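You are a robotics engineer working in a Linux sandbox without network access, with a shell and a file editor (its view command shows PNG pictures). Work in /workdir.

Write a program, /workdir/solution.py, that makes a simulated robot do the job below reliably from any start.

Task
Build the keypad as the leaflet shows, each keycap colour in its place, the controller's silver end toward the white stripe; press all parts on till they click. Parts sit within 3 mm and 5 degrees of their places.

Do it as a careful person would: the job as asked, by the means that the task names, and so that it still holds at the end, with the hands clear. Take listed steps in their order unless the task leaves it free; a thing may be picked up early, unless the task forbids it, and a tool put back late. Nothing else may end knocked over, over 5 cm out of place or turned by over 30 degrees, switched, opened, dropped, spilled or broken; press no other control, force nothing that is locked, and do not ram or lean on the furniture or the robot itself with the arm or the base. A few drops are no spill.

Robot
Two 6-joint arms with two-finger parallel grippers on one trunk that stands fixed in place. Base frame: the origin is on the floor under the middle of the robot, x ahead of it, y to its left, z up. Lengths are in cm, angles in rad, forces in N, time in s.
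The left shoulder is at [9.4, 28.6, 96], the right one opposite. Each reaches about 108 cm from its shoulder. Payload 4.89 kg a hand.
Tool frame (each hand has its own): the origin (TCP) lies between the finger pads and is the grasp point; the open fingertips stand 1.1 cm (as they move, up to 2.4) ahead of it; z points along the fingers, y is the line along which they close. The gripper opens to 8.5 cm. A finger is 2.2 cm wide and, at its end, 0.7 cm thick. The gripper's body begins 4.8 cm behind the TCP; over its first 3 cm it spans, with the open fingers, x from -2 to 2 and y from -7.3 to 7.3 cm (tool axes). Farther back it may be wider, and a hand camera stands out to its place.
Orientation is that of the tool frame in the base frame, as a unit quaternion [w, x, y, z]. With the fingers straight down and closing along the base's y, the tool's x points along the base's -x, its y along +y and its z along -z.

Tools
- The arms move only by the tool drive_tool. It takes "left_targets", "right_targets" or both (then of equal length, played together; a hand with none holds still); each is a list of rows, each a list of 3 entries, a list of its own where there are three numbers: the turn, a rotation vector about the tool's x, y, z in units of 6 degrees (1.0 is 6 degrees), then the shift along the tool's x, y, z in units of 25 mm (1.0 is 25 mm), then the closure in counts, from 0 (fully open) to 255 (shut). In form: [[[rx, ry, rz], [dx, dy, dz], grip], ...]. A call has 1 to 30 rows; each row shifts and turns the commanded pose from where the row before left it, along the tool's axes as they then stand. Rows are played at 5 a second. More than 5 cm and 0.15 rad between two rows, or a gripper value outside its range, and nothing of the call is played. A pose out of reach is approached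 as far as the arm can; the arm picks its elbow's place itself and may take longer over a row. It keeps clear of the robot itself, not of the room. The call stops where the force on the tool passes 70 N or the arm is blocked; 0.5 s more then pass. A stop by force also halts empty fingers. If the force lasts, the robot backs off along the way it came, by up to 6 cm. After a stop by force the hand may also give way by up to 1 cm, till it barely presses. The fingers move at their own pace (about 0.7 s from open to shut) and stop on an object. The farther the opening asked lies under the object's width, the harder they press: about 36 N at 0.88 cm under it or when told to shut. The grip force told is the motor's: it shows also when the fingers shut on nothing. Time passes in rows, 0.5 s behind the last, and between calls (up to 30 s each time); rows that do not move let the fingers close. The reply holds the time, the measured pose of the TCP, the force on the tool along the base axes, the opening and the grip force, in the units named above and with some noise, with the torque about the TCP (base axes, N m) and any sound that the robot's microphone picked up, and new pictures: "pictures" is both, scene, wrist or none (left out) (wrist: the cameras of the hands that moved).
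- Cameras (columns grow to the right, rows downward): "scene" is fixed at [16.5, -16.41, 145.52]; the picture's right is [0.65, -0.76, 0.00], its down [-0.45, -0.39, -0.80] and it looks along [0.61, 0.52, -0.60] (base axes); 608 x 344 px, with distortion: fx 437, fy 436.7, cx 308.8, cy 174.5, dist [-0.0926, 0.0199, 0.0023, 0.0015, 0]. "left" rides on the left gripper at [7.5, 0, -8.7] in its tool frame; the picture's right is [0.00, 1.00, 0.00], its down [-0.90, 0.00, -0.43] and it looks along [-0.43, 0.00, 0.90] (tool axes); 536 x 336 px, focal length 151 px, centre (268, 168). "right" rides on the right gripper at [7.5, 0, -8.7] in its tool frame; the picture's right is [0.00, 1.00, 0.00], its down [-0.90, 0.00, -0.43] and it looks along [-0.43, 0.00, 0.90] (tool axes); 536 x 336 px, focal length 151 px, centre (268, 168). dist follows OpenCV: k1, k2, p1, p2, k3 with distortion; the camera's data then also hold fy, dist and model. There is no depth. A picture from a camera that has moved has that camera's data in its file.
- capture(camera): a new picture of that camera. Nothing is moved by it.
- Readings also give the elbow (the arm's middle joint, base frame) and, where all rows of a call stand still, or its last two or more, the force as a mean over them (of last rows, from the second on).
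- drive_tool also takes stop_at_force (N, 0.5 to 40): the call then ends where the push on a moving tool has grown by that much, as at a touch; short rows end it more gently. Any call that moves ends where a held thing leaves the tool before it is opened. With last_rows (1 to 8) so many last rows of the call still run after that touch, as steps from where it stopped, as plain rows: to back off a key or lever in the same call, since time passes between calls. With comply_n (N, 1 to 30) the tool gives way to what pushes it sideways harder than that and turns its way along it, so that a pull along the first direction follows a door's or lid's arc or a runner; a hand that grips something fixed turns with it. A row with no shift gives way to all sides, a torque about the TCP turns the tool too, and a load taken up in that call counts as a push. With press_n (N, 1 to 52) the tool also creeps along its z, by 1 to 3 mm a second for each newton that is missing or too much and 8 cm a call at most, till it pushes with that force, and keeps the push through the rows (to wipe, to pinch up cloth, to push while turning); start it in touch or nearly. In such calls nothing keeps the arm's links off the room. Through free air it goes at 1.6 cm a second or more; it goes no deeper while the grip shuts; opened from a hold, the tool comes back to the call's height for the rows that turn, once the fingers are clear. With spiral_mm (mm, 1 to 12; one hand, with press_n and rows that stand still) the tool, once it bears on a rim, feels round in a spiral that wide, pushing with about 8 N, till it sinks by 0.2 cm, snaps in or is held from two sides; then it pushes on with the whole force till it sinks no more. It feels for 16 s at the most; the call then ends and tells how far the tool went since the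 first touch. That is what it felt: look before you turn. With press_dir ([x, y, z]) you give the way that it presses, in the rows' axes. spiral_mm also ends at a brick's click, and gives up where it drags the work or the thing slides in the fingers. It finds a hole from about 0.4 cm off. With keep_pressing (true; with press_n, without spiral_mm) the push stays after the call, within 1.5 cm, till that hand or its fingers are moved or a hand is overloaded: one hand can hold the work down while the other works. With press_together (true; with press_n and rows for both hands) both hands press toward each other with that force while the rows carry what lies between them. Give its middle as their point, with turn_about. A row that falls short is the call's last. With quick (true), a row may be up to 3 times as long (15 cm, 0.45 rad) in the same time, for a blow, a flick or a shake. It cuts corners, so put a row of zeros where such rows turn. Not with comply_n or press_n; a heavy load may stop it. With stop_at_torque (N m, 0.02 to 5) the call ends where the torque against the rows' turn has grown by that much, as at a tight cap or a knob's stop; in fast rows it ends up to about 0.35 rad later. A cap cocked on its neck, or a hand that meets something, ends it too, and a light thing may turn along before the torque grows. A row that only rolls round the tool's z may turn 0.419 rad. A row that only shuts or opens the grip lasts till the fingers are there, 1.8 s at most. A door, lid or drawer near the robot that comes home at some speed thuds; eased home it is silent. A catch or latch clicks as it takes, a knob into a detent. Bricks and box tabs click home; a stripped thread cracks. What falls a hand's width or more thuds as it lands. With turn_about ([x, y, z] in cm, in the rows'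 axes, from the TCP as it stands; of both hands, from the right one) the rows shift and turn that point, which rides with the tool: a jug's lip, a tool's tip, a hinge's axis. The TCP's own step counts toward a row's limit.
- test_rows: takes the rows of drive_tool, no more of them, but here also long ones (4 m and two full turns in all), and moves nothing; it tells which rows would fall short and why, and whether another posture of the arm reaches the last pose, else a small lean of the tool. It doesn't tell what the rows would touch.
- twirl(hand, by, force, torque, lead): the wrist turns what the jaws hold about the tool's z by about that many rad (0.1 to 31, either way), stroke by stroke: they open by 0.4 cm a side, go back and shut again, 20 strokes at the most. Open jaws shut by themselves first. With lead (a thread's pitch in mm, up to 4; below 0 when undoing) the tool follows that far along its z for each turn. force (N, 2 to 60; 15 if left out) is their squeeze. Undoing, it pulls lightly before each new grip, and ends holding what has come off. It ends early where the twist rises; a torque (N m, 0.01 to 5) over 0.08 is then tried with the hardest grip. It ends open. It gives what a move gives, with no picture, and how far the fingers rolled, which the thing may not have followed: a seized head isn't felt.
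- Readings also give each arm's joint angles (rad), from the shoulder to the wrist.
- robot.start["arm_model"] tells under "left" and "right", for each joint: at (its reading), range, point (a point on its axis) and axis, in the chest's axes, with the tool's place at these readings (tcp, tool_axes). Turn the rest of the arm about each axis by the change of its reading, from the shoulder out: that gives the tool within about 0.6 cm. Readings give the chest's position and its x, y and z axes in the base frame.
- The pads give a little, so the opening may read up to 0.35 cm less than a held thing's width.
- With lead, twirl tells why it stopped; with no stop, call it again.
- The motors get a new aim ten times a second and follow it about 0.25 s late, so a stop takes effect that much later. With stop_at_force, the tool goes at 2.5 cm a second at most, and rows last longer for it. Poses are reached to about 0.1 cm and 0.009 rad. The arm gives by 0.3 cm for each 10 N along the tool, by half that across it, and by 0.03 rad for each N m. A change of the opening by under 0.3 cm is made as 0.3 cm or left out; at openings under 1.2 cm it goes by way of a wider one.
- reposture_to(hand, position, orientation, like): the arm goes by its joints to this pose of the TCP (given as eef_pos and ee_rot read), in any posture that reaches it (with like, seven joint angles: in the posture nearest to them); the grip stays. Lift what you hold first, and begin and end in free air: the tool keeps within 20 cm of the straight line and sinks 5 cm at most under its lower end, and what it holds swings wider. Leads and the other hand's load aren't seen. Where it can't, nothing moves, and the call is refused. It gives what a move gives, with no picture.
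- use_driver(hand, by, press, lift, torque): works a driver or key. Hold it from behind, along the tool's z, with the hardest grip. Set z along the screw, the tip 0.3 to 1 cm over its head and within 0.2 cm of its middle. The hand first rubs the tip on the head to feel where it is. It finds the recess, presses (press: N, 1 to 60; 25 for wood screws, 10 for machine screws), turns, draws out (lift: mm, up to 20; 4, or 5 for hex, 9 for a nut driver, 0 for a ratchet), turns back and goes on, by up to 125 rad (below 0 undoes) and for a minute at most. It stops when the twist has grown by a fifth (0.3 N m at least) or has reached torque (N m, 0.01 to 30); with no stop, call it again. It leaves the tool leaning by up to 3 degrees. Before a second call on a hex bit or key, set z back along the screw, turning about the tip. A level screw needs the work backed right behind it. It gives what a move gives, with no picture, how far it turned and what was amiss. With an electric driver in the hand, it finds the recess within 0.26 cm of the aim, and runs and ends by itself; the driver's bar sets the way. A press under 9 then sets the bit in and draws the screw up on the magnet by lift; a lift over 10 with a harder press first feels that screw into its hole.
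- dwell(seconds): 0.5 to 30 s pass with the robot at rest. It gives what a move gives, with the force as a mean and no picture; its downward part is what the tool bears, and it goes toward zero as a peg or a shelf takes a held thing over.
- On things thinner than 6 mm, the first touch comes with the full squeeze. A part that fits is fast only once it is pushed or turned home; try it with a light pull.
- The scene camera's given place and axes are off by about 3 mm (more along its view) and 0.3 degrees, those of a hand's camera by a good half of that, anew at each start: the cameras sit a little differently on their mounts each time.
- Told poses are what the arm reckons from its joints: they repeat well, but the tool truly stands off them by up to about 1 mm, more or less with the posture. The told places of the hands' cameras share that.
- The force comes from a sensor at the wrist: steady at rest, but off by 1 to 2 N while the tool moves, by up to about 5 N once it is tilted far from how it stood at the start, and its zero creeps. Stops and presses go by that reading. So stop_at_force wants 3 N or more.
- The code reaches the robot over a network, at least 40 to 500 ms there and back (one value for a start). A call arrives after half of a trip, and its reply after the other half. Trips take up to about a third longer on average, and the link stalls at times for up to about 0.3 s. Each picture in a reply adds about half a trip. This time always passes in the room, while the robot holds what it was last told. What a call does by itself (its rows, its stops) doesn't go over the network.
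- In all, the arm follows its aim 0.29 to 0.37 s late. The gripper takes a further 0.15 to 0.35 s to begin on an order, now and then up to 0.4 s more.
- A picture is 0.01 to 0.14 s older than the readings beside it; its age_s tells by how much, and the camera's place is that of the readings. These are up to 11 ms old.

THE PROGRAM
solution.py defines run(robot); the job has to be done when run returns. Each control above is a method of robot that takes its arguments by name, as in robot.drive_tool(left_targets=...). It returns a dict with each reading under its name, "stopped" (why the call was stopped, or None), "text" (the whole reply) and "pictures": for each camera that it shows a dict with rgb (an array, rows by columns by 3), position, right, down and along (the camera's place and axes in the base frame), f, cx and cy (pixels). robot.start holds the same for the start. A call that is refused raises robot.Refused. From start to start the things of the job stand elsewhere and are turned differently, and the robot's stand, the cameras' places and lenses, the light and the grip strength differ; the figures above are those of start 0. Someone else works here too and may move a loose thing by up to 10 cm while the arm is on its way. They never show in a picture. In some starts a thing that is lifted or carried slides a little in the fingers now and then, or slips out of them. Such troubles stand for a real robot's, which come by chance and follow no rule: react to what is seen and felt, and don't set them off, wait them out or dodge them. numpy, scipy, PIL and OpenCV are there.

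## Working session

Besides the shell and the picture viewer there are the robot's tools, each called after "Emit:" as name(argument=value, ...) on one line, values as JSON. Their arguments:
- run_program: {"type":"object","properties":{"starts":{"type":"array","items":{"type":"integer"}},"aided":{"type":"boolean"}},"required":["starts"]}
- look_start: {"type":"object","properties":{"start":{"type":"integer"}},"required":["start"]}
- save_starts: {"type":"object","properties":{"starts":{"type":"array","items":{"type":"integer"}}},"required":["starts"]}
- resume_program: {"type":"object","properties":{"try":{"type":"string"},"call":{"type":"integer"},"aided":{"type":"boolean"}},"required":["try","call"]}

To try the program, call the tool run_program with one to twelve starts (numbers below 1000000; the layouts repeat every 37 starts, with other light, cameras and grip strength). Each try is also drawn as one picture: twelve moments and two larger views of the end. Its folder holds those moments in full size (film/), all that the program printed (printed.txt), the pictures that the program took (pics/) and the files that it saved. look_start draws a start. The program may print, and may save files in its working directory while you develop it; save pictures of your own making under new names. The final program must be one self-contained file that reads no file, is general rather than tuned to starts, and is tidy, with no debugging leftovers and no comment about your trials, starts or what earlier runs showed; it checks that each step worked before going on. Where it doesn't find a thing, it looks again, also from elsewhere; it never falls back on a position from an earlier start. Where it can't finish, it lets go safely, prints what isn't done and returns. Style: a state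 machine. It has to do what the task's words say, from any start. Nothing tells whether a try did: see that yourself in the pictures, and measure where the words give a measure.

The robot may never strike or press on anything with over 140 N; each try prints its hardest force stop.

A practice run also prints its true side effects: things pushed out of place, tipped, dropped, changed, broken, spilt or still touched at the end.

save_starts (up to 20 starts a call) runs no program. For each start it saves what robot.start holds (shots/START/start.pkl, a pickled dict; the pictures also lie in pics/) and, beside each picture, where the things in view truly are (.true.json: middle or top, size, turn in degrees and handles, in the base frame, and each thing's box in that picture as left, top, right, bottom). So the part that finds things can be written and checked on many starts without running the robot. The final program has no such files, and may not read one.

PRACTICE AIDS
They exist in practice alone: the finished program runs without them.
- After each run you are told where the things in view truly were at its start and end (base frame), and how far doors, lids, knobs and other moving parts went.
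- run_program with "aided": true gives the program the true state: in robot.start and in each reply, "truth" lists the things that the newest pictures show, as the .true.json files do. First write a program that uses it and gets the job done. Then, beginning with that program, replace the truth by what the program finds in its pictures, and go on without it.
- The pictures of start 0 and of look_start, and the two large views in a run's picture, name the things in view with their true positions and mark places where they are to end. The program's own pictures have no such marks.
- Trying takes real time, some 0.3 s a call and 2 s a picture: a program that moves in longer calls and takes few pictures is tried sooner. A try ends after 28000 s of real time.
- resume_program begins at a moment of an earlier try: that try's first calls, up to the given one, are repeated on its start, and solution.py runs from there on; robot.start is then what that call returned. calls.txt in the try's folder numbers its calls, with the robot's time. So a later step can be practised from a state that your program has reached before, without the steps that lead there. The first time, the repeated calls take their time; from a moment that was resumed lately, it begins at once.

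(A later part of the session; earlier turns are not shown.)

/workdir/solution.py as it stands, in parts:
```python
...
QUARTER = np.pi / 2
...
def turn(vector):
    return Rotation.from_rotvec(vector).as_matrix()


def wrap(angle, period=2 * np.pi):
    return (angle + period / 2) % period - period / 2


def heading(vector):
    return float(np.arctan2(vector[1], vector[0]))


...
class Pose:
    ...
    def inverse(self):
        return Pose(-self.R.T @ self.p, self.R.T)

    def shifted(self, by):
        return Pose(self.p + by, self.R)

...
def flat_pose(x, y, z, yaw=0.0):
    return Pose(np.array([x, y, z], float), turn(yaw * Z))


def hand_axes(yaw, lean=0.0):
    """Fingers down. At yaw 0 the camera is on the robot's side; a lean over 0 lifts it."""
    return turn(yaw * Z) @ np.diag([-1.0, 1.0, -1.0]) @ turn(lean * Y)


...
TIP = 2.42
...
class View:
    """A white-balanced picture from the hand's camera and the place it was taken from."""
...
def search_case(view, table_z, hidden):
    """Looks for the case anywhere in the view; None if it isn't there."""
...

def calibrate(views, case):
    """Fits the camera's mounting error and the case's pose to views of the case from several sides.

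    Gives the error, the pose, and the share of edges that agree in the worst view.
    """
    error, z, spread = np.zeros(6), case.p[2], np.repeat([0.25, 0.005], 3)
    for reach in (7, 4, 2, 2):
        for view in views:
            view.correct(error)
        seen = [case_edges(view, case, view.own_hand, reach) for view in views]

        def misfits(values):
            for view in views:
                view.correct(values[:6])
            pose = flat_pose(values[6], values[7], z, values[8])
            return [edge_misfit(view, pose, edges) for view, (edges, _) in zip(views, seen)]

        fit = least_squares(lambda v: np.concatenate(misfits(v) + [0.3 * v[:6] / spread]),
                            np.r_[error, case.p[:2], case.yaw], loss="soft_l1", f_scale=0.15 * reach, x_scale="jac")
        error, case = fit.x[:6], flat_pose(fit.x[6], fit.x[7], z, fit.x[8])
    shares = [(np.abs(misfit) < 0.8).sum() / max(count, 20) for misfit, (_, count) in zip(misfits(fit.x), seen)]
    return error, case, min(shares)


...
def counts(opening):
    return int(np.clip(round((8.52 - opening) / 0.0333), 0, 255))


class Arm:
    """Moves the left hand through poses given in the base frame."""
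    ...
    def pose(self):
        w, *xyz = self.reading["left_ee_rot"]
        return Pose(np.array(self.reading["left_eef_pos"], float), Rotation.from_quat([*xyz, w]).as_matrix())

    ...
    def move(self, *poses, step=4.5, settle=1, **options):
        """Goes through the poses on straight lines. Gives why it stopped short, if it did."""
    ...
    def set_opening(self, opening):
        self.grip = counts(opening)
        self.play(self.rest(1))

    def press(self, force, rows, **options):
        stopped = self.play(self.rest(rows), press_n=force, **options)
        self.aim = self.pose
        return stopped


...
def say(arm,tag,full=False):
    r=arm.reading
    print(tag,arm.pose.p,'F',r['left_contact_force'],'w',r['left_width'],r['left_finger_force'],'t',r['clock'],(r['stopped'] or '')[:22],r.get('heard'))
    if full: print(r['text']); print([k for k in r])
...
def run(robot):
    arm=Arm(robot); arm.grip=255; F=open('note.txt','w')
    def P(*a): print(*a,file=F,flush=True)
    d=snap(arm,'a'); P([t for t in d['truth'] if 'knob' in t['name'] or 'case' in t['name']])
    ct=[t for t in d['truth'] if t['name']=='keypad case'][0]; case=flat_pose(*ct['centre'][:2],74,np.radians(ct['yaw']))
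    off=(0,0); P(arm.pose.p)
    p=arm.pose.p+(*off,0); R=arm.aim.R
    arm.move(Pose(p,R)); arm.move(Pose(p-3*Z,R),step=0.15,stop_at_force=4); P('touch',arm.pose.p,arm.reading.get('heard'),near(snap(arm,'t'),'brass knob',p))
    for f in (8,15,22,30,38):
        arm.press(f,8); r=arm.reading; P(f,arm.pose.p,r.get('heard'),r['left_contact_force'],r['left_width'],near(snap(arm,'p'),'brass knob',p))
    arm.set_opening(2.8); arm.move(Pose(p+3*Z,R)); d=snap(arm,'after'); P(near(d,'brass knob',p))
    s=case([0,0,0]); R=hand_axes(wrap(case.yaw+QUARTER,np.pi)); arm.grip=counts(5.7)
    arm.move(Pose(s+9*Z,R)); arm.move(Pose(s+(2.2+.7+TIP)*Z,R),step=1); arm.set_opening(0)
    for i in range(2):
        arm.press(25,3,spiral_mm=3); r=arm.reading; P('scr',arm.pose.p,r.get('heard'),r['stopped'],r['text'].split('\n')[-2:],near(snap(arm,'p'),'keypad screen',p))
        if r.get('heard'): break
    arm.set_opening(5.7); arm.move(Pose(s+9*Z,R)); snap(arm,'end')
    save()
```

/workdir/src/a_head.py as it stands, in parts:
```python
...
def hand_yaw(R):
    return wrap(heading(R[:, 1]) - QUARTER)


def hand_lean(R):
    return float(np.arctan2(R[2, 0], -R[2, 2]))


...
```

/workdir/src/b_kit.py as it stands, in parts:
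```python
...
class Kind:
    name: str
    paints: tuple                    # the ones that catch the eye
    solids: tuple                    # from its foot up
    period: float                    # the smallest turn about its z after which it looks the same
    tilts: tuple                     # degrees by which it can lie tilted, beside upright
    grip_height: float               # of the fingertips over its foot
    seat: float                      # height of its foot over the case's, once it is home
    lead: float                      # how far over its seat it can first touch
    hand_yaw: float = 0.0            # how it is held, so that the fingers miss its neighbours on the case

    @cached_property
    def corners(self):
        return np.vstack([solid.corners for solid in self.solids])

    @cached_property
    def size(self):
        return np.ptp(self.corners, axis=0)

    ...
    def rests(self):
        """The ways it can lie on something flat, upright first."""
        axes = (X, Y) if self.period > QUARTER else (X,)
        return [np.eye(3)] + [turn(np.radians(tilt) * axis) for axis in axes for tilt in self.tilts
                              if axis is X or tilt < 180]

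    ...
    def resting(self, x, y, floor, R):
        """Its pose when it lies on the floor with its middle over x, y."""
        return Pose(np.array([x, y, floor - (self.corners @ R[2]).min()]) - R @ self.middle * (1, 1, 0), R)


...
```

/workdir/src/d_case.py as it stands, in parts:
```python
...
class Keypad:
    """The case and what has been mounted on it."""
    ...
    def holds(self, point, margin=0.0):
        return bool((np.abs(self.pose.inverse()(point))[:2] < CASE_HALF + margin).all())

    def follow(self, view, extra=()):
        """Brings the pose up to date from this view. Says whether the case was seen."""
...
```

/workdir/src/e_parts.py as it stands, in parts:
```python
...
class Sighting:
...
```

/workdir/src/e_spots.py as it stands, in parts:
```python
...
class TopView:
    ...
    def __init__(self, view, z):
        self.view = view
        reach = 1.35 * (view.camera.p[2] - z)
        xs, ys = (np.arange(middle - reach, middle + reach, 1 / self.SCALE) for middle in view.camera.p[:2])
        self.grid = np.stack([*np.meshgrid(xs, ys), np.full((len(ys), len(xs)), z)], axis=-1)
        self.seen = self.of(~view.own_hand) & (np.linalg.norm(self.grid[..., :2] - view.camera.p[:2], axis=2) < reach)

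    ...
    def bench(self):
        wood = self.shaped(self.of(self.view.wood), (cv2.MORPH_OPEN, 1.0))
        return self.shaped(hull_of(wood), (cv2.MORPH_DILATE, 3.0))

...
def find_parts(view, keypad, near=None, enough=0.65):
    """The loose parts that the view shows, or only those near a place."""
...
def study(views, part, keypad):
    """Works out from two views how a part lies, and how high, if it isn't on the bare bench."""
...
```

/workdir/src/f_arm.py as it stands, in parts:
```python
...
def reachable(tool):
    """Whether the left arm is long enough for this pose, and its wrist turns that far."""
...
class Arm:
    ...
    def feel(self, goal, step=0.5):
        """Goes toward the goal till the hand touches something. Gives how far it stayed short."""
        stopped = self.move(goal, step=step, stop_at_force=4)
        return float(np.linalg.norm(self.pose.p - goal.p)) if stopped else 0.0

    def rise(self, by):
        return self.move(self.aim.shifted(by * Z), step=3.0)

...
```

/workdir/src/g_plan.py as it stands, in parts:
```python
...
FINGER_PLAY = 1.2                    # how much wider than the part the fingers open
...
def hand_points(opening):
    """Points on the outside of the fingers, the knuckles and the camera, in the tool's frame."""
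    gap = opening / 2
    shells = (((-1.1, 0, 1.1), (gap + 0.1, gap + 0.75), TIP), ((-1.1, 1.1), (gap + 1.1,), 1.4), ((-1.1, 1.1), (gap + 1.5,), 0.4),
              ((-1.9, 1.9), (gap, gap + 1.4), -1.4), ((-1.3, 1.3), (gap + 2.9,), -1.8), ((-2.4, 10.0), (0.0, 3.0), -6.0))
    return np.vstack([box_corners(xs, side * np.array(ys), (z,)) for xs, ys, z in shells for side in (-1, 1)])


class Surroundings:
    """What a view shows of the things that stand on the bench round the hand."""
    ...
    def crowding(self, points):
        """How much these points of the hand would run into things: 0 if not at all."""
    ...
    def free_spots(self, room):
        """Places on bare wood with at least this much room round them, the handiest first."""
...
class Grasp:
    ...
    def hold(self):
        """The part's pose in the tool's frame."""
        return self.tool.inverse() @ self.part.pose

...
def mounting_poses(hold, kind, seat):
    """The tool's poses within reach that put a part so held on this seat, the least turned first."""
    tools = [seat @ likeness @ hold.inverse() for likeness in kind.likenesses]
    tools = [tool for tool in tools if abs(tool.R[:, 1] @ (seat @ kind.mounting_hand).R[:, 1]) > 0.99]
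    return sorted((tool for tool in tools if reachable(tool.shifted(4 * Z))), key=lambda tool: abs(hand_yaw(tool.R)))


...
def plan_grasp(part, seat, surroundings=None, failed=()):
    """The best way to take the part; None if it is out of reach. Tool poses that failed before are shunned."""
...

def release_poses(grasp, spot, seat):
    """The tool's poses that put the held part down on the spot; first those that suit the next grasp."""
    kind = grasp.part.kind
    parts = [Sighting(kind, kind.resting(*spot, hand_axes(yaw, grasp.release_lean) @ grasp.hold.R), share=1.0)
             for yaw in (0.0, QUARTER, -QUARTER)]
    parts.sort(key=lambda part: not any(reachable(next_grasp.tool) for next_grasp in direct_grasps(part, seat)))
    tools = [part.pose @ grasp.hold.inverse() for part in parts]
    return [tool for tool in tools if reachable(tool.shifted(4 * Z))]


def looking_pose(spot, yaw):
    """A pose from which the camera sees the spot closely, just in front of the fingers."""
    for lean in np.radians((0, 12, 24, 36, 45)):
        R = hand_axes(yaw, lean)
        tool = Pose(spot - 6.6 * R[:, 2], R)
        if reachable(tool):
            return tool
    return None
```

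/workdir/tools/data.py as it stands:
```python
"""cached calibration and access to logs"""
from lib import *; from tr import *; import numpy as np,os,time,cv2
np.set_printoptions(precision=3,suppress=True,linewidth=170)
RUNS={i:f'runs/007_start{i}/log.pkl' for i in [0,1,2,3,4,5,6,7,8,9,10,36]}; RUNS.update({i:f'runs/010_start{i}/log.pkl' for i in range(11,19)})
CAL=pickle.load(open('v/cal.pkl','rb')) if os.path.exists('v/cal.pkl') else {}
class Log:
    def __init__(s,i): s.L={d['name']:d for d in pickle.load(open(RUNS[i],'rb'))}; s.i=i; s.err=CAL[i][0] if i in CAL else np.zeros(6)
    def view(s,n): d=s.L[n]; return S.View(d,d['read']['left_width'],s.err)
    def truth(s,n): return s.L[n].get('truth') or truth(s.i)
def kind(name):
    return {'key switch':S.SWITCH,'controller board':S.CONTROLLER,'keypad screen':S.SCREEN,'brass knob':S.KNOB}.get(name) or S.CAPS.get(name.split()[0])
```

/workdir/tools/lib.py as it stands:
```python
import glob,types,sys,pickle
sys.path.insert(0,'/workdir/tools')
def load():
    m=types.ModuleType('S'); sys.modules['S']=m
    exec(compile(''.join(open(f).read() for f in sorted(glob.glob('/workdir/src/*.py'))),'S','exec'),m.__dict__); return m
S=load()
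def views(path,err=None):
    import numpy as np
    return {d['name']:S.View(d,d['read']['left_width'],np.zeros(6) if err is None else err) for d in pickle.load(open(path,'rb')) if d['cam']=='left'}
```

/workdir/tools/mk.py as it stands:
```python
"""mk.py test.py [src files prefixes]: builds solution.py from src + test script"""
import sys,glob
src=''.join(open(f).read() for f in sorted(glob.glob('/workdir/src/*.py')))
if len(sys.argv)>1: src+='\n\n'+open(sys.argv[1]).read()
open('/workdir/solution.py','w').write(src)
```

```bash
cd /workdir && python - <<'E'
s=open('src/g_plan.py').read()
a=s.index('def release_poses')
s=s[:a]+'''def release_poses(grasp, spot, seat):
    """The tool's poses that put the held part down on the spot; first those that suit the next grasp."""
    kind = grasp.part.kind

    def next_cost(tool):
        following = plan_grasp(Sighting(kind, tool @ grasp.hold), seat)
        return following.cost if following else np.inf

    tools = [kind.resting(*spot, hand_axes(yaw, grasp.release_lean) @ grasp.hold.R) @ grasp.hold.inverse()
             for yaw in (0.0, QUARTER, -QUARTER)]
    return sorted((tool for tool in tools if reachable(tool.shifted(4 * Z))), key=next_cost)


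def looking_pose(spot, yaw):
    """A pose from which the camera sees the spot closely, just in front of the fingers."""
    for R in (hand_axes(yaw), *(hand_axes(heading(spot - SHOULDER), lean) for lean in np.radians((0, -8, -16, -23)))):
        tool = Pose(spot - 6.6 * R[:, 2], R)
        if reachable(tool):
            return tool
    return None


def survey_poses(bench_z, sweep):
    """Poses whose views together cover the bench. Each sweep looks from other places."""
    aside, yaw = ((0.0, 0.0), (9.0, 0.6), (-9.0, -0.6))[sweep]
    near = [Pose(np.array([77.0, y + aside, bench_z + 15]), hand_axes(yaw)) for y in (20, 43, 66)]
    far = [Pose(np.array([91.0, y - aside, bench_z + 17]), hand_axes(0, -0.35)) for y in (20, 43, 66)]
    return [tool for tool in near + far if reachable(tool)]
'''
open('src/g_plan.py','w').write(s)
s=open('src/e_spots.py').read()
s=s.replace("reach = 1.35 *","reach = 1.45 *")
open('src/e_spots.py','w').write(s)
E
cat > src/h_job.py <<'E'


# -------------------------------------------------------------------- the job

USUAL_BENCH_Z = 74.0
TRAVEL_HEIGHT = 8.3                  # of the TCP over the bench: a held part clears the finished keypad
PRESS_FORCE, PUSH_FORCE = 25, 33
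TRIES_PER_PLACE = 14
MOST_SETBACKS = 80


class Setback(Exception):
    """A step didn't turn out as it should have."""


class State(Enum):
    MAKE_ROOM = auto()
    FIND_CASE = auto()
    FEEL_BENCH = auto()
    CALIBRATE = auto()
    CHOOSE = auto()
    SURVEY = auto()
    APPROACH = auto()
    GRIP = auto()
    SET_DOWN = auto()
    CARRY = auto()
    INSERT = auto()
    PUSH_HOME = auto()
    RECOVER = auto()
    FINISH = auto()
    DONE = auto()


class Job:
    """One method for each state: it does that step, checks it, and gives the next state."""

    def __init__(self, robot):
        self.robot = robot
        self.arm = Arm(robot, "left")
        self.bench_z = USUAL_BENCH_Z
        self.mount_error = np.zeros(6)
        self.calibrated = False
        self.keypad = None
        self.to_do = list(LEAFLET)
        self.loose = []              # sightings of the parts that lie about
        self.viewpoints = []         # those of the present search that are still to come
        self.failed = []             # tool poses of grasps that came to nothing
        self.tries = Counter()
        self.part = None             # the one that is being fetched
        self.grasp = None
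        self.holding = False

    def run(self):
        state = State.MAKE_ROOM
        while state is not State.DONE:
            try:
                state = getattr(self, state.name.lower())()
            except (Setback, self.robot.Refused):
                self.tries["setbacks"] += 1
                state = State.DONE if state is State.FINISH else State.RECOVER
        left_out = [str(place) for place in LEAFLET if not self.keypad or place not in self.keypad.mounted]
        print("Not mounted: " + "; ".join(left_out) if left_out else "The keypad is built.")

    # What the states share.

    @property
    def place(self):
        return self.to_do[0]

    @property
    def seat(self):
        return self.keypad.pose @ self.place.pose

    @property
    def held_bodies(self):
        return [(self.arm.pose @ self.grasp.hold)(1.2 * self.grasp.part.kind.corners)] if self.holding else []

    def over(self, point, height, R=hand_axes(0)):
        return Pose(np.array([point[0], point[1], self.bench_z + height]), R)

    def check(self, stopped):
        """Raises a setback if a move was cut short or the part is no longer between the fingers."""
        if stopped or self.holding and self.arm.opening < self.grasp.width - 0.6:
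            raise Setback

    def travel(self, goal):
        """Goes up, across and down to the goal, never turning the wrist the long way round."""
        start, low = self.arm.aim, self.bench_z + 6.4
        way = [self.over(pose.p, TRAVEL_HEIGHT, pose.R) if pose.p[2] < low else pose for pose in (start, goal)]
        yaws = [hand_yaw(pose.R) for pose in way]
        if abs(yaws[1] - yaws[0]) > 2.8:
            way.insert(1, Pose((way[0].p + way[1].p) / 2, hand_axes(np.mean(yaws))))
        way = way[start.p[2] >= low:] + [goal] * int(goal.p[2] < low)
        self.check(self.arm.move(*way, step=3.0 if self.holding else 4.5))

    def look(self, tool=None):
        if tool is not None:
            self.travel(tool)
        return View(self.robot.capture(camera="left")["pictures"]["left"], self.arm.opening, self.mount_error)

    def locate_keypad(self):
        """Looks for the keypad where it was last seen, then farther round."""
        for x, y, yaw in ((3, 0, 0), (3, 9, 0.7), (3, -9, -0.7), (12, 0, 0), (-7, 0, 0), (8, 16, 0), (8, -16, 0)):
            tool = self.over(self.keypad.pose.p + (x, y, 0), 15, hand_axes(yaw, -0.2))
            if reachable(tool) and self.keypad.follow(self.look(tool), self.held_bodies):
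                return
        raise Setback

    def note(self, parts):
        for part in parts:
            same = [old for old in self.loose if old.kind is part.kind and np.linalg.norm(old.middle - part.middle) < 1.8]
            self.loose = [old for old in self.loose if not any(old is each for each in same)] + [part]

    def let_go(self):
        self.holding = False
        self.arm.set_opening(self.grasp.width + 0.9)
        self.arm.move(self.over(self.arm.aim.p, TRAVEL_HEIGHT, self.arm.aim.R), step=3.0)

    def next_place(self, done):
        place = self.to_do.pop(0)
        if done:
            self.keypad.mounted.append(place)
        else:
            self.to_do = [other for other in self.to_do if (other.x, other.y) != (place.x, place.y)]
        self.failed, self.viewpoints = [], []
        return State.CHOOSE

    # Getting ready.

    def make_room(self):
        right = Arm(self.robot, "right")
        self.check(right.move(Pose(np.array([46.0, -32.0, right.pose.p[2]]), right.pose.R)))
        self.arm.grip = counts(0)
        return State.FIND_CASE

    def find_case(self):
        self.tries["case"] += 1
        for point in ((74, 40), (87, 40), (80, 22), (80, 58), (64, 40)) if self.tries["case"] <= 5 else ():
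            view = self.look(self.over(point, 26, hand_axes(0.3 * (self.tries["case"] - 1) * (-1) ** self.tries["case"])))
            for z in self.bench_z + np.array((0, -3, 3)):
                case = search_case(view, z, lambda pose: view.own_hand, free_height=True)
                if case is not None:
                    self.keypad, self.bench_z = Keypad(case), case.p[2]
                    return State.FEEL_BENCH
        return State.FIND_CASE if self.tries["case"] < 5 else State.FINISH

    def feel_bench(self):
        """Touches bare wood near the case: all heights are reckoned from it."""
        view = self.look(self.over((min(self.keypad.pose.p[0], 82), self.keypad.pose.p[1]), 15))
        for spot in Surroundings(view, self.keypad).free_spots(2.5)[:1]:
            self.travel(self.over(spot, TIP + 1.5))
            if self.arm.feel(self.over(spot, TIP - 1.5), step=0.12):
                self.bench_z = self.arm.pose.p[2] - TIP
                self.keypad.pose = flat_pose(*self.keypad.pose.p[:2], self.bench_z, self.keypad.pose.yaw)
                return State.CALIBRATE
        raise Setback

    def calibrate(self):
        """Learns how the camera sits on the hand, from three views of the case."""
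        views = []
        for yaw in (-1.5, 0.0, 1.5):
            tools = [self.over(self.keypad.pose.p + out * turn(yaw * Z)[:, 0], 8, hand_axes(yaw)) for out in (3, 0, -3)]
            views.append(self.look(next(filter(reachable, tools), tools[-1])))
        error, case, share = calibrate(views, self.keypad.pose)
        if share < 0.75:
            raise Setback
        self.mount_error, self.keypad.pose, self.calibrated = error, case, True
        for tool in sorted(survey_poses(self.bench_z, 0), key=lambda tool: heading(tool.p - (84, 50, 0))):
            self.survey_from(tool)
        return State.CHOOSE

    # Fetching a part.

    def choose(self):
        if not self.to_do:
            return State.FINISH
        parts = [part for part in self.loose if part.kind is self.place.kind]
        if not parts:
            return State.SURVEY
        self.tries[self.place] += 1
        if self.tries[self.place] > TRIES_PER_PLACE:
            return self.next_place(done=False)
        self.part = max(parts, key=lambda part: part.share + 0.3 * self.keypad.holds(part.middle))
        self.loose = [part for part in self.loose if part is not self.part]
        return State.APPROACH

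    def survey_from(self, tool):
        view = self.look(tool)
        self.keypad.follow(view)
        self.note(find_parts(view, self.keypad))

    def survey(self):
        """Looks from one more place for the part that is due."""
        if not self.viewpoints:
            self.tries[self.place, "searches"] += 1
            if self.tries[self.place, "searches"] > 4:
                return self.next_place(done=False)
            self.arm.grip = counts(0)
            self.locate_keypad()
            self.viewpoints = [self.arm.aim]
            for sweep in range(3):
                self.viewpoints += sorted(survey_poses(self.bench_z, sweep),
                                          key=lambda tool: np.linalg.norm(tool.p - self.part.middle) if self.part else 0)
        self.survey_from(self.viewpoints.pop(0))
        return State.CHOOSE

    def approach(self):
        """Looks at the part from close by, till it is seen where it was expected, and plans the grasp."""
        for _ in range(3):
            expected, rough = self.part, plan_grasp(self.part, self.seat, failed=self.failed)
            tool = rough and looking_pose(expected.middle, hand_yaw(rough.tool.R))
            if not tool:
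                return State.CHOOSE
            self.arm.grip = counts(rough.width + FINGER_PLAY)
            view = self.look(tool)
            self.keypad.follow(view)
            parts = [part for part in find_parts(view, self.keypad, expected.middle, enough=1.0) if part.kind is expected.kind]
            if not parts:
                self.note(find_parts(view, self.keypad))
                return State.CHOOSE
            self.part = min(parts, key=lambda part: np.linalg.norm(part.middle - expected.middle))
            if np.linalg.norm((self.part.middle - expected.middle)[:2]) < 1.0:
                break
        if self.part.tilt > 0.1 or not self.part.on_wood:
            yaw = hand_yaw(tool.R)
            other = looking_pose(self.part.middle, yaw - np.copysign(QUARTER, yaw))
            self.part = study([view, self.look(other)], self.part, self.keypad) if other else self.part
        self.grasp = plan_grasp(self.part, self.seat, Surroundings(view, self.keypad, [self.part.corners]), self.failed)
        return State.GRIP if self.grasp else State.CHOOSE

    def grip(self):
        grasp, arm = self.grasp, self.arm
        self.failed.append(grasp.tool)
        self.loose.append(self.part)
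        arm.grip = counts(grasp.width + FINGER_PLAY)
        self.travel(grasp.tool.shifted(4 * Z))
        short = arm.feel(grasp.tool)
        self.check(short > 0.4)
        if short:
            arm.rise(0.15)
        arm.set_opening(0)
        if not -0.4 < arm.opening - grasp.width < 0.25:
            self.let_go()
            raise Setback
        self.failed.pop()
        self.loose.pop()
        off, closing = arm.pose.p - grasp.tool.p, grasp.tool.R[:, 1]
        grasp.tool, self.holding, self.viewpoints = grasp.tool.shifted(off - (off @ closing) * closing), True, []
        self.check(arm.move(self.over(arm.aim.p, max(TRAVEL_HEIGHT, arm.aim.p[2] - self.bench_z + 3), arm.aim.R), step=2.0))
        self.tries["insertions"] = 0
        return State.CARRY if grasp.direct else State.SET_DOWN

    def set_down(self):
        """Puts the held part on a free spot of the bench, the way that suits the next grasp."""
        grasp, here = self.grasp, self.arm.aim.p
        for point in ((min(here[0], 84), np.clip(here[1], 20, 66)), (78, 66), (78, 20), (86, 54), (76, 43)):
            surroundings = Surroundings(self.look(self.over(point, 11)), self.keypad, self.held_bodies)
            for spot in surroundings.free_spots(grasp.part.kind.radius + 1.8)[:400:20]:
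                for tool in release_poses(grasp, spot, self.seat)[:1]:
                    if surroundings.crowding(tool(hand_points(grasp.width + FINGER_PLAY))) > 0.3:
                        continue
                    self.travel(self.over(tool.p, TRAVEL_HEIGHT, tool.R))
                    self.check(self.arm.feel(tool.shifted(0.6 * Z)))
                    self.arm.feel(tool.shifted(0.03 * Z), step=0.2)
                    self.let_go()
                    self.note([Sighting(grasp.part.kind, tool @ grasp.hold, share=1.0)])
                    return State.CHOOSE
        raise Setback

    # Mounting it.

    def hovering(self, height):
        """The tool's pose that holds the part so high over its seat; None if the arm can't take it."""
        tools = mounting_poses(self.grasp.hold, self.place.kind, self.seat)
        return min(tools, key=lambda tool: abs(hand_yaw(tool.R) - hand_yaw(self.arm.aim.R)) + abs(hand_yaw(tool.R))
                   ).shifted(height * Z) if tools else None

    def carry(self):
        """Brings the part over its seat and then just short of it, with a look at the keypad each time."""
        high, low = 4.9 - self.place.kind.seat, self.place.kind.lead + 0.35
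        height = high
        for _ in range(8):
            tool = self.hovering(height)
            if tool is None:
                return State.SET_DOWN
            if height == high:
                self.travel(tool)
            else:
                self.check(self.arm.move(tool, step=1.5))
            seen = self.keypad.follow(self.look(), self.held_bodies)
            goal = self.hovering(height)
            if not seen or goal is None or np.linalg.norm(goal.p - tool.p) > (1.0 if height == high else 0.3):
                self.check(self.arm.move(self.over(self.arm.aim.p, TRAVEL_HEIGHT, self.arm.aim.R)))
                height = high
                if not seen:
                    self.locate_keypad()
            elif height == high:
                height = low
            else:
                self.check(self.arm.move(self.arm.aim.shifted((goal.p - self.arm.pose.p) * (1, 1, 0) - 0.15 * Z)))
                return State.INSERT
        raise Setback

    def insert(self):
        """Presses the part on, feeling round for its hole, till it clicks."""
        self.tries["insertions"] += 1
        self.arm.clicked = False
        for spiral in (3, 5):
            self.arm.press(PRESS_FORCE, 3, spiral_mm=spiral)
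            if self.arm.clicked:
                self.let_go()
                return self.next_place(done=True)
            self.check(False)
            gap = (self.arm.pose @ self.grasp.hold).p[2] - self.seat.p[2]
            if gap < 0.1:
                return State.PUSH_HOME
        self.check(self.arm.move(self.over(self.arm.aim.p, TRAVEL_HEIGHT, self.arm.aim.R), step=1.5))
        return State.CARRY if self.tries["insertions"] < 2 else State.SET_DOWN

    def push_home(self):
        """The part is in but slides between the fingers: pushes it the rest of the way with their tips."""
        kind, R = self.place.kind, self.arm.aim.R
        self.let_go()
        self.arm.set_opening(0)
        self.keypad.follow(self.look(), [self.seat(kind.corners), self.seat.shifted(kind.lead * Z)(kind.corners)])
        home = Pose(self.seat.p + (kind.size[2] + TIP) * Z, R)
        self.check(self.arm.move(home.shifted((kind.lead + 0.5) * Z), step=1.5))
        self.arm.press(PUSH_FORCE, 16)
        seated = self.arm.clicked
        self.arm.move(self.over(home.p, TRAVEL_HEIGHT, R))
        if not seated:
            raise Setback
        return self.next_place(done=True)

    # When something went wrong, and at the end.

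    def recover(self):
        self.arm.move(self.over(self.arm.aim.p, max(TRAVEL_HEIGHT, self.arm.aim.p[2] - self.bench_z), self.arm.aim.R), step=2.0)
        self.holding = self.holding and self.arm.opening > self.grasp.width - 0.6
        if self.tries["setbacks"] > MOST_SETBACKS:
            return State.FINISH
        if self.holding:
            return State.SET_DOWN
        if not self.calibrated:
            return State.FIND_CASE
        self.arm.grip = counts(0)
        tools = [self.over(self.arm.aim.p + (out, 0, 0), 14, hand_axes(0, -0.2)) for out in (2, -3, -8)]
        self.survey_from(next(filter(reachable, tools), tools[-1]))
        return State.CHOOSE

    def finish(self):
        if self.holding:
            self.arm.feel(self.over(self.arm.aim.p, TIP, self.arm.aim.R))
            self.let_go()
        self.arm.grip = counts(8.5)
        self.travel(self.over((62, 42), 26))
        return State.DONE


def run(robot):
    Job(robot).run()
E
cat > exp/dev.py <<'E'
# ---- development wrapper (never in the final file)
import time as _time, traceback as _tb, pickle as _pk
np.set_printoptions(precision=2, suppress=True, linewidth=200)
_NAMES={'key switch':SWITCH,'controller board':CONTROLLER,'keypad screen':SCREEN,'brass knob':KNOB}
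def _kind(n): return _NAMES.get(n) or CAPS.get(n.split()[0])
class _Robot:
    def __init__(s,r): s.r=r; s.start=r.start; s.Refused=r.Refused; s.truth=r.start.get('truth'); s.n=0; s.clock=0
    def capture(s,**k):
        s.n+=1; r=s.r.capture(**k); s.truth=r.get('truth'); return r
    def drive_tool(s,**k):
        s.n+=1
        try: r=s.r.drive_tool(**k)
        except s.r.Refused as e: P('   REFUSED',e); raise
        s.clock=r['clock']; st=r['stopped']
        if 'press_n' in k: P(f"   [{s.n}] press {k['press_n']} {k.get('spiral_mm')} at",np.array(r['left_eef_pos']),r.get('heard'),(st or '')[30:75],[l[41:] for l in r['text'].split('\n') if 'first touch' in l],'F',r['left_contact_force'],'w',r['left_width'])
        elif st or r.get('heard'): P(f'   [{s.n}] STOP',(st or '')[:130],r.get('heard'),r['left_eef_pos'],r['left_contact_force'])
        odd=[l for l in r['text'].split('\n') if l and not l.startswith(('left','right','chest','clock','heard','stopped','the left tool went','truth'))]
        if odd: P('   TEXT',str(odd)[:300])
        return r
_F=open('note.txt','w')
def P(*a): print(*a,file=_F,flush=True)
class DevJob(Job):
    looks=[]
    def look(s,tool=None):
        v=Job.look(s,tool); s.looks.append(dict(n=s.robot.n,opening=s.arm.opening,err=s.mount_error,truth=s.robot.truth,state=s.state,bench=s.bench_z,keypad=s.keypad and (s.keypad.pose.p,s.keypad.pose.yaw,[LEAFLET.index(p) for p in s.keypad.mounted]))); return v
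    def terr(s,part):
        ts=[t for t in s.robot.truth or [] if _kind(t['name']) is part.kind]
        if not ts: return ''
        t=min(ts,key=lambda t:np.linalg.norm(part.middle-t['centre']))
        return f"ERR {part.middle-t['centre']} yaw {np.degrees(wrap(part.pose.yaw-np.radians(t['yaw']),part.kind.period or 1e-6)):.0f} true tilt {t['tilt']}"
    def cerr(s):
        ts=[t for t in s.robot.truth or [] if t['name']=='keypad case']
        return ts and f"CERR {s.keypad.pose.p[:2]-ts[0]['centre'][:2]} {np.degrees(wrap(s.keypad.pose.yaw-np.radians(ts[0]['yaw']))):.1f}" or ''
    def report(s,name):
        if name in('find_case','feel_bench') and s.keypad: return f'{s.keypad.pose.p} {s.cerr()}'
        if name=='calibrate': return f"{s.mount_error*(1,1,1,57,57,57)} missing {dict(Counter(p.kind.name for p in LEAFLET)-Counter(p.kind.name for p in s.loose))} extra {dict(Counter(p.kind.name for p in s.loose)-Counter(p.kind.name for p in LEAFLET))}"
        if name=='choose' and s.part and s.to_do: return f'{s.place} {s.part.middle} {s.part.share:.2f}'
        if name=='approach':
            g=s.grasp; p=s.part
            return f"{p.middle} tilt {np.degrees(p.tilt):.0f} share {p.share:.2f} wood {p.on_wood} {s.terr(p)} "+(f"| direct {g.direct} yaw {np.degrees(hand_yaw(g.tool.R)):.0f} lean {np.degrees(hand_lean(g.tool.R)):.0f}>{np.degrees(g.release_lean):.0f} cost {g.cost:.1f}" if g and g.part is p else '')
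        if name=='grip': return f"w {s.arm.opening} ({s.grasp.width:.2f}) f {s.arm.reading['left_finger_force']} hold {s.grasp.hold.p}"
        if name=='carry': return f"{s.cerr()} foot-seat {(s.arm.pose@s.grasp.hold).p-s.seat.p} case {s.keypad.pose.p[:2]} {s.terr(Sighting(s.place.kind,s.arm.pose@s.grasp.hold))}"
        if name=='set_down': return f'{s.loose[-1].middle} tilt {np.degrees(s.loose[-1].tilt):.0f} yaw {np.degrees(hand_yaw(s.arm.aim.R)):.0f}'
        return ''
def _wrap(name):
    def f(s):
        s.state=name; n=s.robot.n
        try: r=getattr(Job,name)(s)
        except Setback: P(f'{n:4d} {s.robot.clock:6.1f} {name} SETBACK',[f'{x.name}:{x.lineno}' for x in _tb.extract_tb(__import__("sys").exc_info()[2])[1:]],'w',s.arm.opening); s.odd.append(name+'!'); raise
        if name in('survey','set_down','push_home'): s.odd.append(name)
        P(f'{n:4d} {s.robot.clock:6.1f} {name}>{r.name}',s.report(name)); return r
    return f
for _s in State:
    if _s is not State.DONE: setattr(DevJob,_s.name.lower(),_wrap(_s.name.lower()))
def run(robot):
    job=DevJob(_Robot(robot)); job.odd=[]; t=_time.process_time()
    try: (HOOK(job) if 'HOOK' in globals() else None); job.run()
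    except Exception: P(_tb.format_exc()); print('CRASH',_tb.format_exc()[-300:])
    _pk.dump(job.looks,open('looks.pkl','wb')); print(f'calls {job.robot.n} cpu {_time.process_time()-t:.0f}',dict(Counter(job.odd)))
E
python tools/mk.py exp/dev.py && python -c "
import ast;ast.parse(open('solution.py').read())"
python - <<'E'
import sys; sys.path.insert(0,'/workdir/tools')
from data import *
seat=S.flat_pose(80,36,75.2,-1.5)
for k,R,xy in [(S.SWITCH,0,(70,50)),(S.SWITCH,3,(85,50)),(S.SWITCH,1,(85,50)),(S.SWITCH,2,(70,50)),(S.KNOB,0,(98.1,9.7)),(S.KNOB,1,(80,30)),(S.CONTROLLER,0,(100.9,57.2)),(S.CAPS['red'],1,(80,30)),(S.CAPS['red'],2,(80,30))]:
  for yaw in (0,1,2,3,4,5):
    p=S.Sighting(k,k.resting(*xy,74,S.turn(yaw*S.Z)@k.rests[R])); t=time.time(); g=S.plan_grasp(p,seat); dt=time.time()-t
    print(k.name[:6],round(np.degrees(p.tilt)),yaw,g and (g.direct,round(np.degrees(S.hand_yaw(g.tool.R))),round(np.degrees(S.hand_lean(g.tool.R))),round(np.degrees(g.release_lean)),round(g.cost,1),g.hold(k.middle).round(2).tolist()),round(dt,2),end=' | ' if yaw%3<2 else '\n')
for s in range(3): print(len(S.survey_poses(74,s)))
E
```

```text
switch 0 0 (True, 0, 0, 0, 0.3, [0.0, 0.0, 2.51]) 0.0 | switch 0 1 (True, -33, 0, 0, 0.5, [0.0, 0.0, 2.51]) 0.0 | switch 0 2 (True, 25, 0, 0, 0.4, [0.0, 0.0, 2.51]) 0.0
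switch 0 3 (True, -8, 0, 0, 0.3, [0.0, 0.0, 2.51]) 0.0 | switch 0 4 (True, -41, 0, 0, 0.5, [0.0, 0.0, 2.51]) 0.0 | switch 0 5 (True, 16, 0, 0, 0.4, [0.0, 0.0, 2.51]) 0.0
switch 102 0 (False, -90, 45, -22, np.float64(5.3), [-0.4, -0.0, 2.3]) 0.0 | switch 102 1 (False, -33, 30, -30, np.float64(5.2), [-0.1, -0.0, 2.33]) 0.0 | switch 102 2 (False, 25, 22, -30, np.float64(5.5), [-0.0, 0.0, 2.27]) 0.0
switch 102 3 (False, 82, 45, -22, np.float64(5.2), [-0.4, -0.0, 2.3]) 0.0 | switch 102 4 (False, -41, -22, 45, np.float64(5.1), [-0.2, 0.0, 2.36]) 0.0 | switch 102 5 (False, 16, -22, 45, np.float64(4.9), [-0.2, 0.0, 2.36]) 0.0
switch 35 0 (True, -90, 35, 0, 0.8, [0.0, -0.0, 2.51]) 0.0 | switch 35 1 (False, -33, 30, -5, np.float64(2.8), [-0.6, -0.0, 1.93]) 0.0 | switch 35 2 (False, 25, 7, -28, np.float64(2.8), [0.4, 0.0, 1.96]) 0.0
switch 35 3 (True, 82, 35, 0, 0.7, [-0.0, -0.0, 2.51]) 0.0 | switch 35 4 (True, 139, 35, 0, 1.0, [-0.0, -0.0, 2.51]) 0.0 | switch 35 5 (False, 16, -30, 5, np.float64(2.7), [0.6, -0.0, 1.93]) 0.0
switch 72 0 (False, -90, 45, -27, np.float64(3.8), [-0.3, -0.0, 2.37]) 0.0 | switch 72 1 (False, -33, 45, -27, np.float64(3.5), [-0.3, -0.0, 2.37]) 0.0 | switch 72 2 (False, 25, 45, -27, np.float64(3.5), [-0.3, -0.0, 2.37]) 0.0
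switch 72 3 (False, 82, 45, -27, np.float64(3.8), [-0.3, 0.0, 2.37]) 0.0 | switch 72 4 (False, -41, -30, 42, np.float64(3.6), [-0.0, -0.0, 2.43]) 0.0 | switch 72 5 (False, 16, -30, 42, np.float64(3.5), [-0.0, 0.0, 2.43]) 0.0
knob 0 0 (False, -15, -15, -15, np.float64(2.6), [0.3, 0.0, 1.92]) 0.03 | knob 0 1 (False, -18, -15, -15, np.float64(2.7), [0.3, 0.0, 1.92]) 0.03 | knob 0 2 (False, -20, -15, -15, np.float64(2.7), [0.3, 0.0, 1.92]) 0.03
knob 0 3 (False, -23, -15, -15, np.float64(2.7), [0.3, 0.0, 1.92]) 0.03 | knob 0 4 (False, 4, -22, -22, np.float64(2.7), [0.5, 0.0, 1.92]) 0.03 | knob 0 5 (False, 1, -22, -22, np.float64(2.7), [0.5, 0.0, 1.92]) 0.03
knob 90 0 (False, -90, 45, -30, np.float64(4.4), [-0.2, -0.0, 2.13]) 0.01 | knob 90 1 (False, -33, 30, -30, np.float64(4.6), [-0.2, -0.0, 1.97]) 0.01 | knob 90 2 (False, 25, 38, -30, np.float64(4.3), [-0.2, -0.0, 2.05]) 0.01
knob 90 3 (False, 82, 45, -30, np.float64(4.4), [-0.2, -0.0, 2.13]) 0.01 | knob 90 4 (False, -41, -30, 45, np.float64(4.2), [-0.1, 0.0, 2.15]) 0.01 | knob 90 5 (False, 16, -30, 45, np.float64(4.0), [-0.1, 0.0, 2.15]) 0.01
contro 0 0 (False, 0, -15, -15, np.float64(2.8), [0.6, 0.0, 2.11]) 0.0 | contro 0 1 (False, -33, -22, -22, np.float64(3.1), [0.6, 0.0, 2.16]) 0.0 | contro 0 2 (False, 25, -15, -15, np.float64(2.9), [0.6, -0.0, 2.11]) 0.0
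contro 0 3 (False, -8, -15, -15, np.float64(2.8), [0.6, 0.0, 2.11]) 0.0 | contro 0 4 (False, -41, -22, -22, np.float64(3.1), [0.6, 0.0, 2.16]) 0.0 | contro 0 5 (False, 16, -15, -15, np.float64(2.8), [0.6, 0.0, 2.11]) 0.0
red ke 93 0 (False, 90, -30, 45, np.float64(4.8), [-0.2, -0.0, 2.38]) 0.0 | red ke 93 1 (False, -33, 30, -30, np.float64(5.0), [-0.1, -0.0, 2.2]) 0.0 | red ke 93 2 (False, 25, 38, -30, np.float64(4.7), [-0.2, -0.0, 2.29]) 0.0
red ke 93 3 (False, 82, 45, -30, np.float64(4.8), [-0.2, -0.0, 2.38]) 0.0 | red ke 93 4 (False, -41, -30, 45, np.float64(4.6), [-0.2, 0.0, 2.38]) 0.0 | red ke 93 5 (False, 16, -30, 45, np.float64(4.4), [-0.2, 0.0, 2.38]) 0.0
red ke 180 0 (False, -90, 45, -30, np.float64(8.6), [-0.5, -0.0, 2.45]) 0.0 | red ke 180 1 (False, 57, -30, 45, np.float64(8.5), [0.1, 0.0, 2.52]) 0.0 | red ke 180 2 (False, 25, 38, -30, np.float64(8.6), [-0.4, -0.0, 2.42]) 0.0
red ke 180 3 (False, 82, 45, -30, np.float64(8.6), [-0.5, -0.0, 2.45]) 0.0 | red ke 180 4 (False, -41, -30, 45, np.float64(8.4), [0.1, 0.0, 2.52]) 0.0 | red ke 180 5 (False, 16, -30, 45, np.float64(8.3), [0.1, 0.0, 2.52]) 0.0
6
6
6
```

Emit:
run_program(starts=[0], aided=true)

```text
start 0: the program ran to its end; ended at 3 s after 1 calls; force stops 0; side effects: none; picture: runs/014_start0/film.png
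truly, at the start (base frame, cm): keypad case middle [79.5, 36.2, 75.7], turned -90.0 degrees; controller board middle [77.4, 20.4, 74.6], turned 158.0 degrees; keypad screen middle [89.4, 31.6, 75.0], turned 60.0 degrees; key switch middle [86.6, 64.3, 74.9], turned 115.0 degrees; red keycap middle [76.6, 15.5, 74.6], turned -104.0 degrees; key switch middle [67.9, 60.3, 74.9], turned 37.0 degrees; orange keycap middle [70.6, 41.2, 74.6], turned -26.0 degrees; key switch middle [83.0, 54.7, 74.9], turned -157.0 degrees; yellow keycap middle [69.4, 22.1, 74.6], turned 139.0 degrees; key switch middle [89.2, 41.8, 74.9], turned 96.0 degrees; green keycap middle [64.6, 47.4, 74.6], turned -3.0 degrees; key switch middle [83.6, 59.2, 74.9], turned 4.0 degrees; white keycap middle [86.6, 17.3, 74.6], turned 176.0 degrees; key switch middle [83.8, 48.0, 74.9], turned -54.0 degrees; pink keycap middle [69.2, 36.8, 74.6], turned 26.0 degrees; key switch middle [71.1, 27.7, 74.9], turned 162.0 degrees
truly, at the end (base frame, cm): keypad case middle [79.5, 36.2, 75.7], turned -90.0 degrees; controller board middle [77.4, 20.4, 74.6], turned 158.0 degrees; keypad screen middle [89.4, 31.6, 75.0], turned 60.0 degrees; key switch middle [86.6, 64.3, 74.9], turned 115.0 degrees; red keycap middle [76.6, 15.5, 74.6], turned -104.0 degrees; key switch middle [67.9, 60.3, 74.9], turned 37.0 degrees; orange keycap middle [70.6, 41.2, 74.6], turned -26.0 degrees; key switch middle [83.0, 54.7, 74.9], turned -157.0 degrees; yellow keycap middle [69.4, 22.1, 74.6], turned 139.0 degrees; key switch middle [89.2, 41.8, 74.9], turned 96.0 degrees; green keycap middle [64.6, 47.4, 74.6], turned -3.0 degrees; key switch middle [83.6, 59.2, 74.9], turned 4.0 degrees; white keycap middle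 [86.6, 17.3, 74.6], turned 176.0 degrees; key switch middle [83.8, 48.0, 74.9], turned -54.0 degrees; pink keycap middle [69.2, 36.8, 74.6], turned 26.0 degrees; key switch middle [71.1, 27.7, 74.9], turned 162.0 degrees
CRASH  "solution.py", line 1127, in look
    self.travel(tool)
    ~~~~~~~~~~~^^^^^^
  File "solution.py", line 1122, in travel
    way = way[start.p[2] >= low:] + [goal] * int(goal.p[2] < low)
          ~~~^^^^^^^^^^^^^^^^^^^^
TypeError: slice indices must be integers or None or have an __index__ method

calls 1 cpu 0 {}
```

```bash
cd /workdir && python - <<'E'
s=open('src/h_job.py').read()
s=s.replace('''        way = way[start.p[2] >= low:] + [goal] * int(goal.p[2] < low)
''','''        if way[0] is start:
            del way[0]
        if way[-1] is not goal:
            way.append(goal)
''')
open('src/h_job.py','w').write(s)
E
python tools/mk.py exp/dev.py
```

```text
(no output)
```

Emit:
run_program(starts=[0], aided=true)

```text
start 0: the program ran to its end; ended at 930 s after 446 calls; force stops 0; side effects: none; picture: runs/015_start0/film.png
truly, at the start (base frame, cm): keypad case middle [79.5, 36.2, 75.7], turned -90.0 degrees; controller board middle [77.4, 20.4, 74.6], turned 158.0 degrees; keypad screen middle [89.4, 31.6, 75.0], turned 60.0 degrees; key switch middle [86.6, 64.3, 74.9], turned 115.0 degrees; red keycap middle [76.6, 15.5, 74.6], turned -104.0 degrees; key switch middle [67.9, 60.3, 74.9], turned 37.0 degrees; orange keycap middle [70.6, 41.2, 74.6], turned -26.0 degrees; key switch middle [83.0, 54.7, 74.9], turned -157.0 degrees; yellow keycap middle [69.4, 22.1, 74.6], turned 139.0 degrees; key switch middle [89.2, 41.8, 74.9], turned 96.0 degrees; green keycap middle [64.6, 47.4, 74.6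], turned -3.0 degrees; key switch middle [83.6, 59.2, 74.9], turned 4.0 degrees; white keycap middle [86.6, 17.3, 74.6], turned 176.0 degrees; key switch middle [83.8, 48.0, 74.9], turned -54.0 degrees; pink keycap middle [69.2, 36.8, 74.6], turned 26.0 degrees; key switch middle [71.1, 27.7, 74.9], turned 162.0 degrees
truly, at the end (base frame, cm): keypad case middle [78.4, 36.2, 75.7], turned -93.0 degrees; keypad screen middle [78.4, 36.2, 77.0], turned 87.0 degrees; red keycap middle [82.4, 39.3, 77.3], turned 178.0 degrees; key switch middle [74.6, 35.3, 76.1], turned 88.0 degrees; orange keycap middle [82.3, 37.1, 77.3], turned -93.0 degrees; key switch middle [82.0, 32.7, 76.1], turned -94.0 degrees; yellow keycap middle [82.1, 34.9, 77.3], turned 88.0 degrees; green keycap middle [82.0, 32.7, 77.3], turned -92.0 degrees; white keycap middle [74.8, 39.7, 77.3], turned 87.0 degrees; pink keycap middle [74.7, 37.5, 77.3], turned -4.0 degrees; purple keycap middle [74.6, 35.3, 77.3], turned 89.0 degrees; key switch middle [74.4, 33.1, 76.4], turned 14.0 degrees; blue keycap middle [64.5, 22.8, 74.6], turned 123.0 degrees; brass knob middle [78.2, 31.3, 77.1], turned 111.0 degrees; brass knob middle [78.7, 41.1, 77.1], turned -31.0 degrees; switch holder middle [74.5, 53.7, 74.7], turned -90.0 degrees
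Not mounted: switch at (+3.3, -3.8); blue keycap at (+3.3, -3.8)
calls 446 cpu 90 {'carry!': 2, 'set_down': 3, 'grip!': 11}
```

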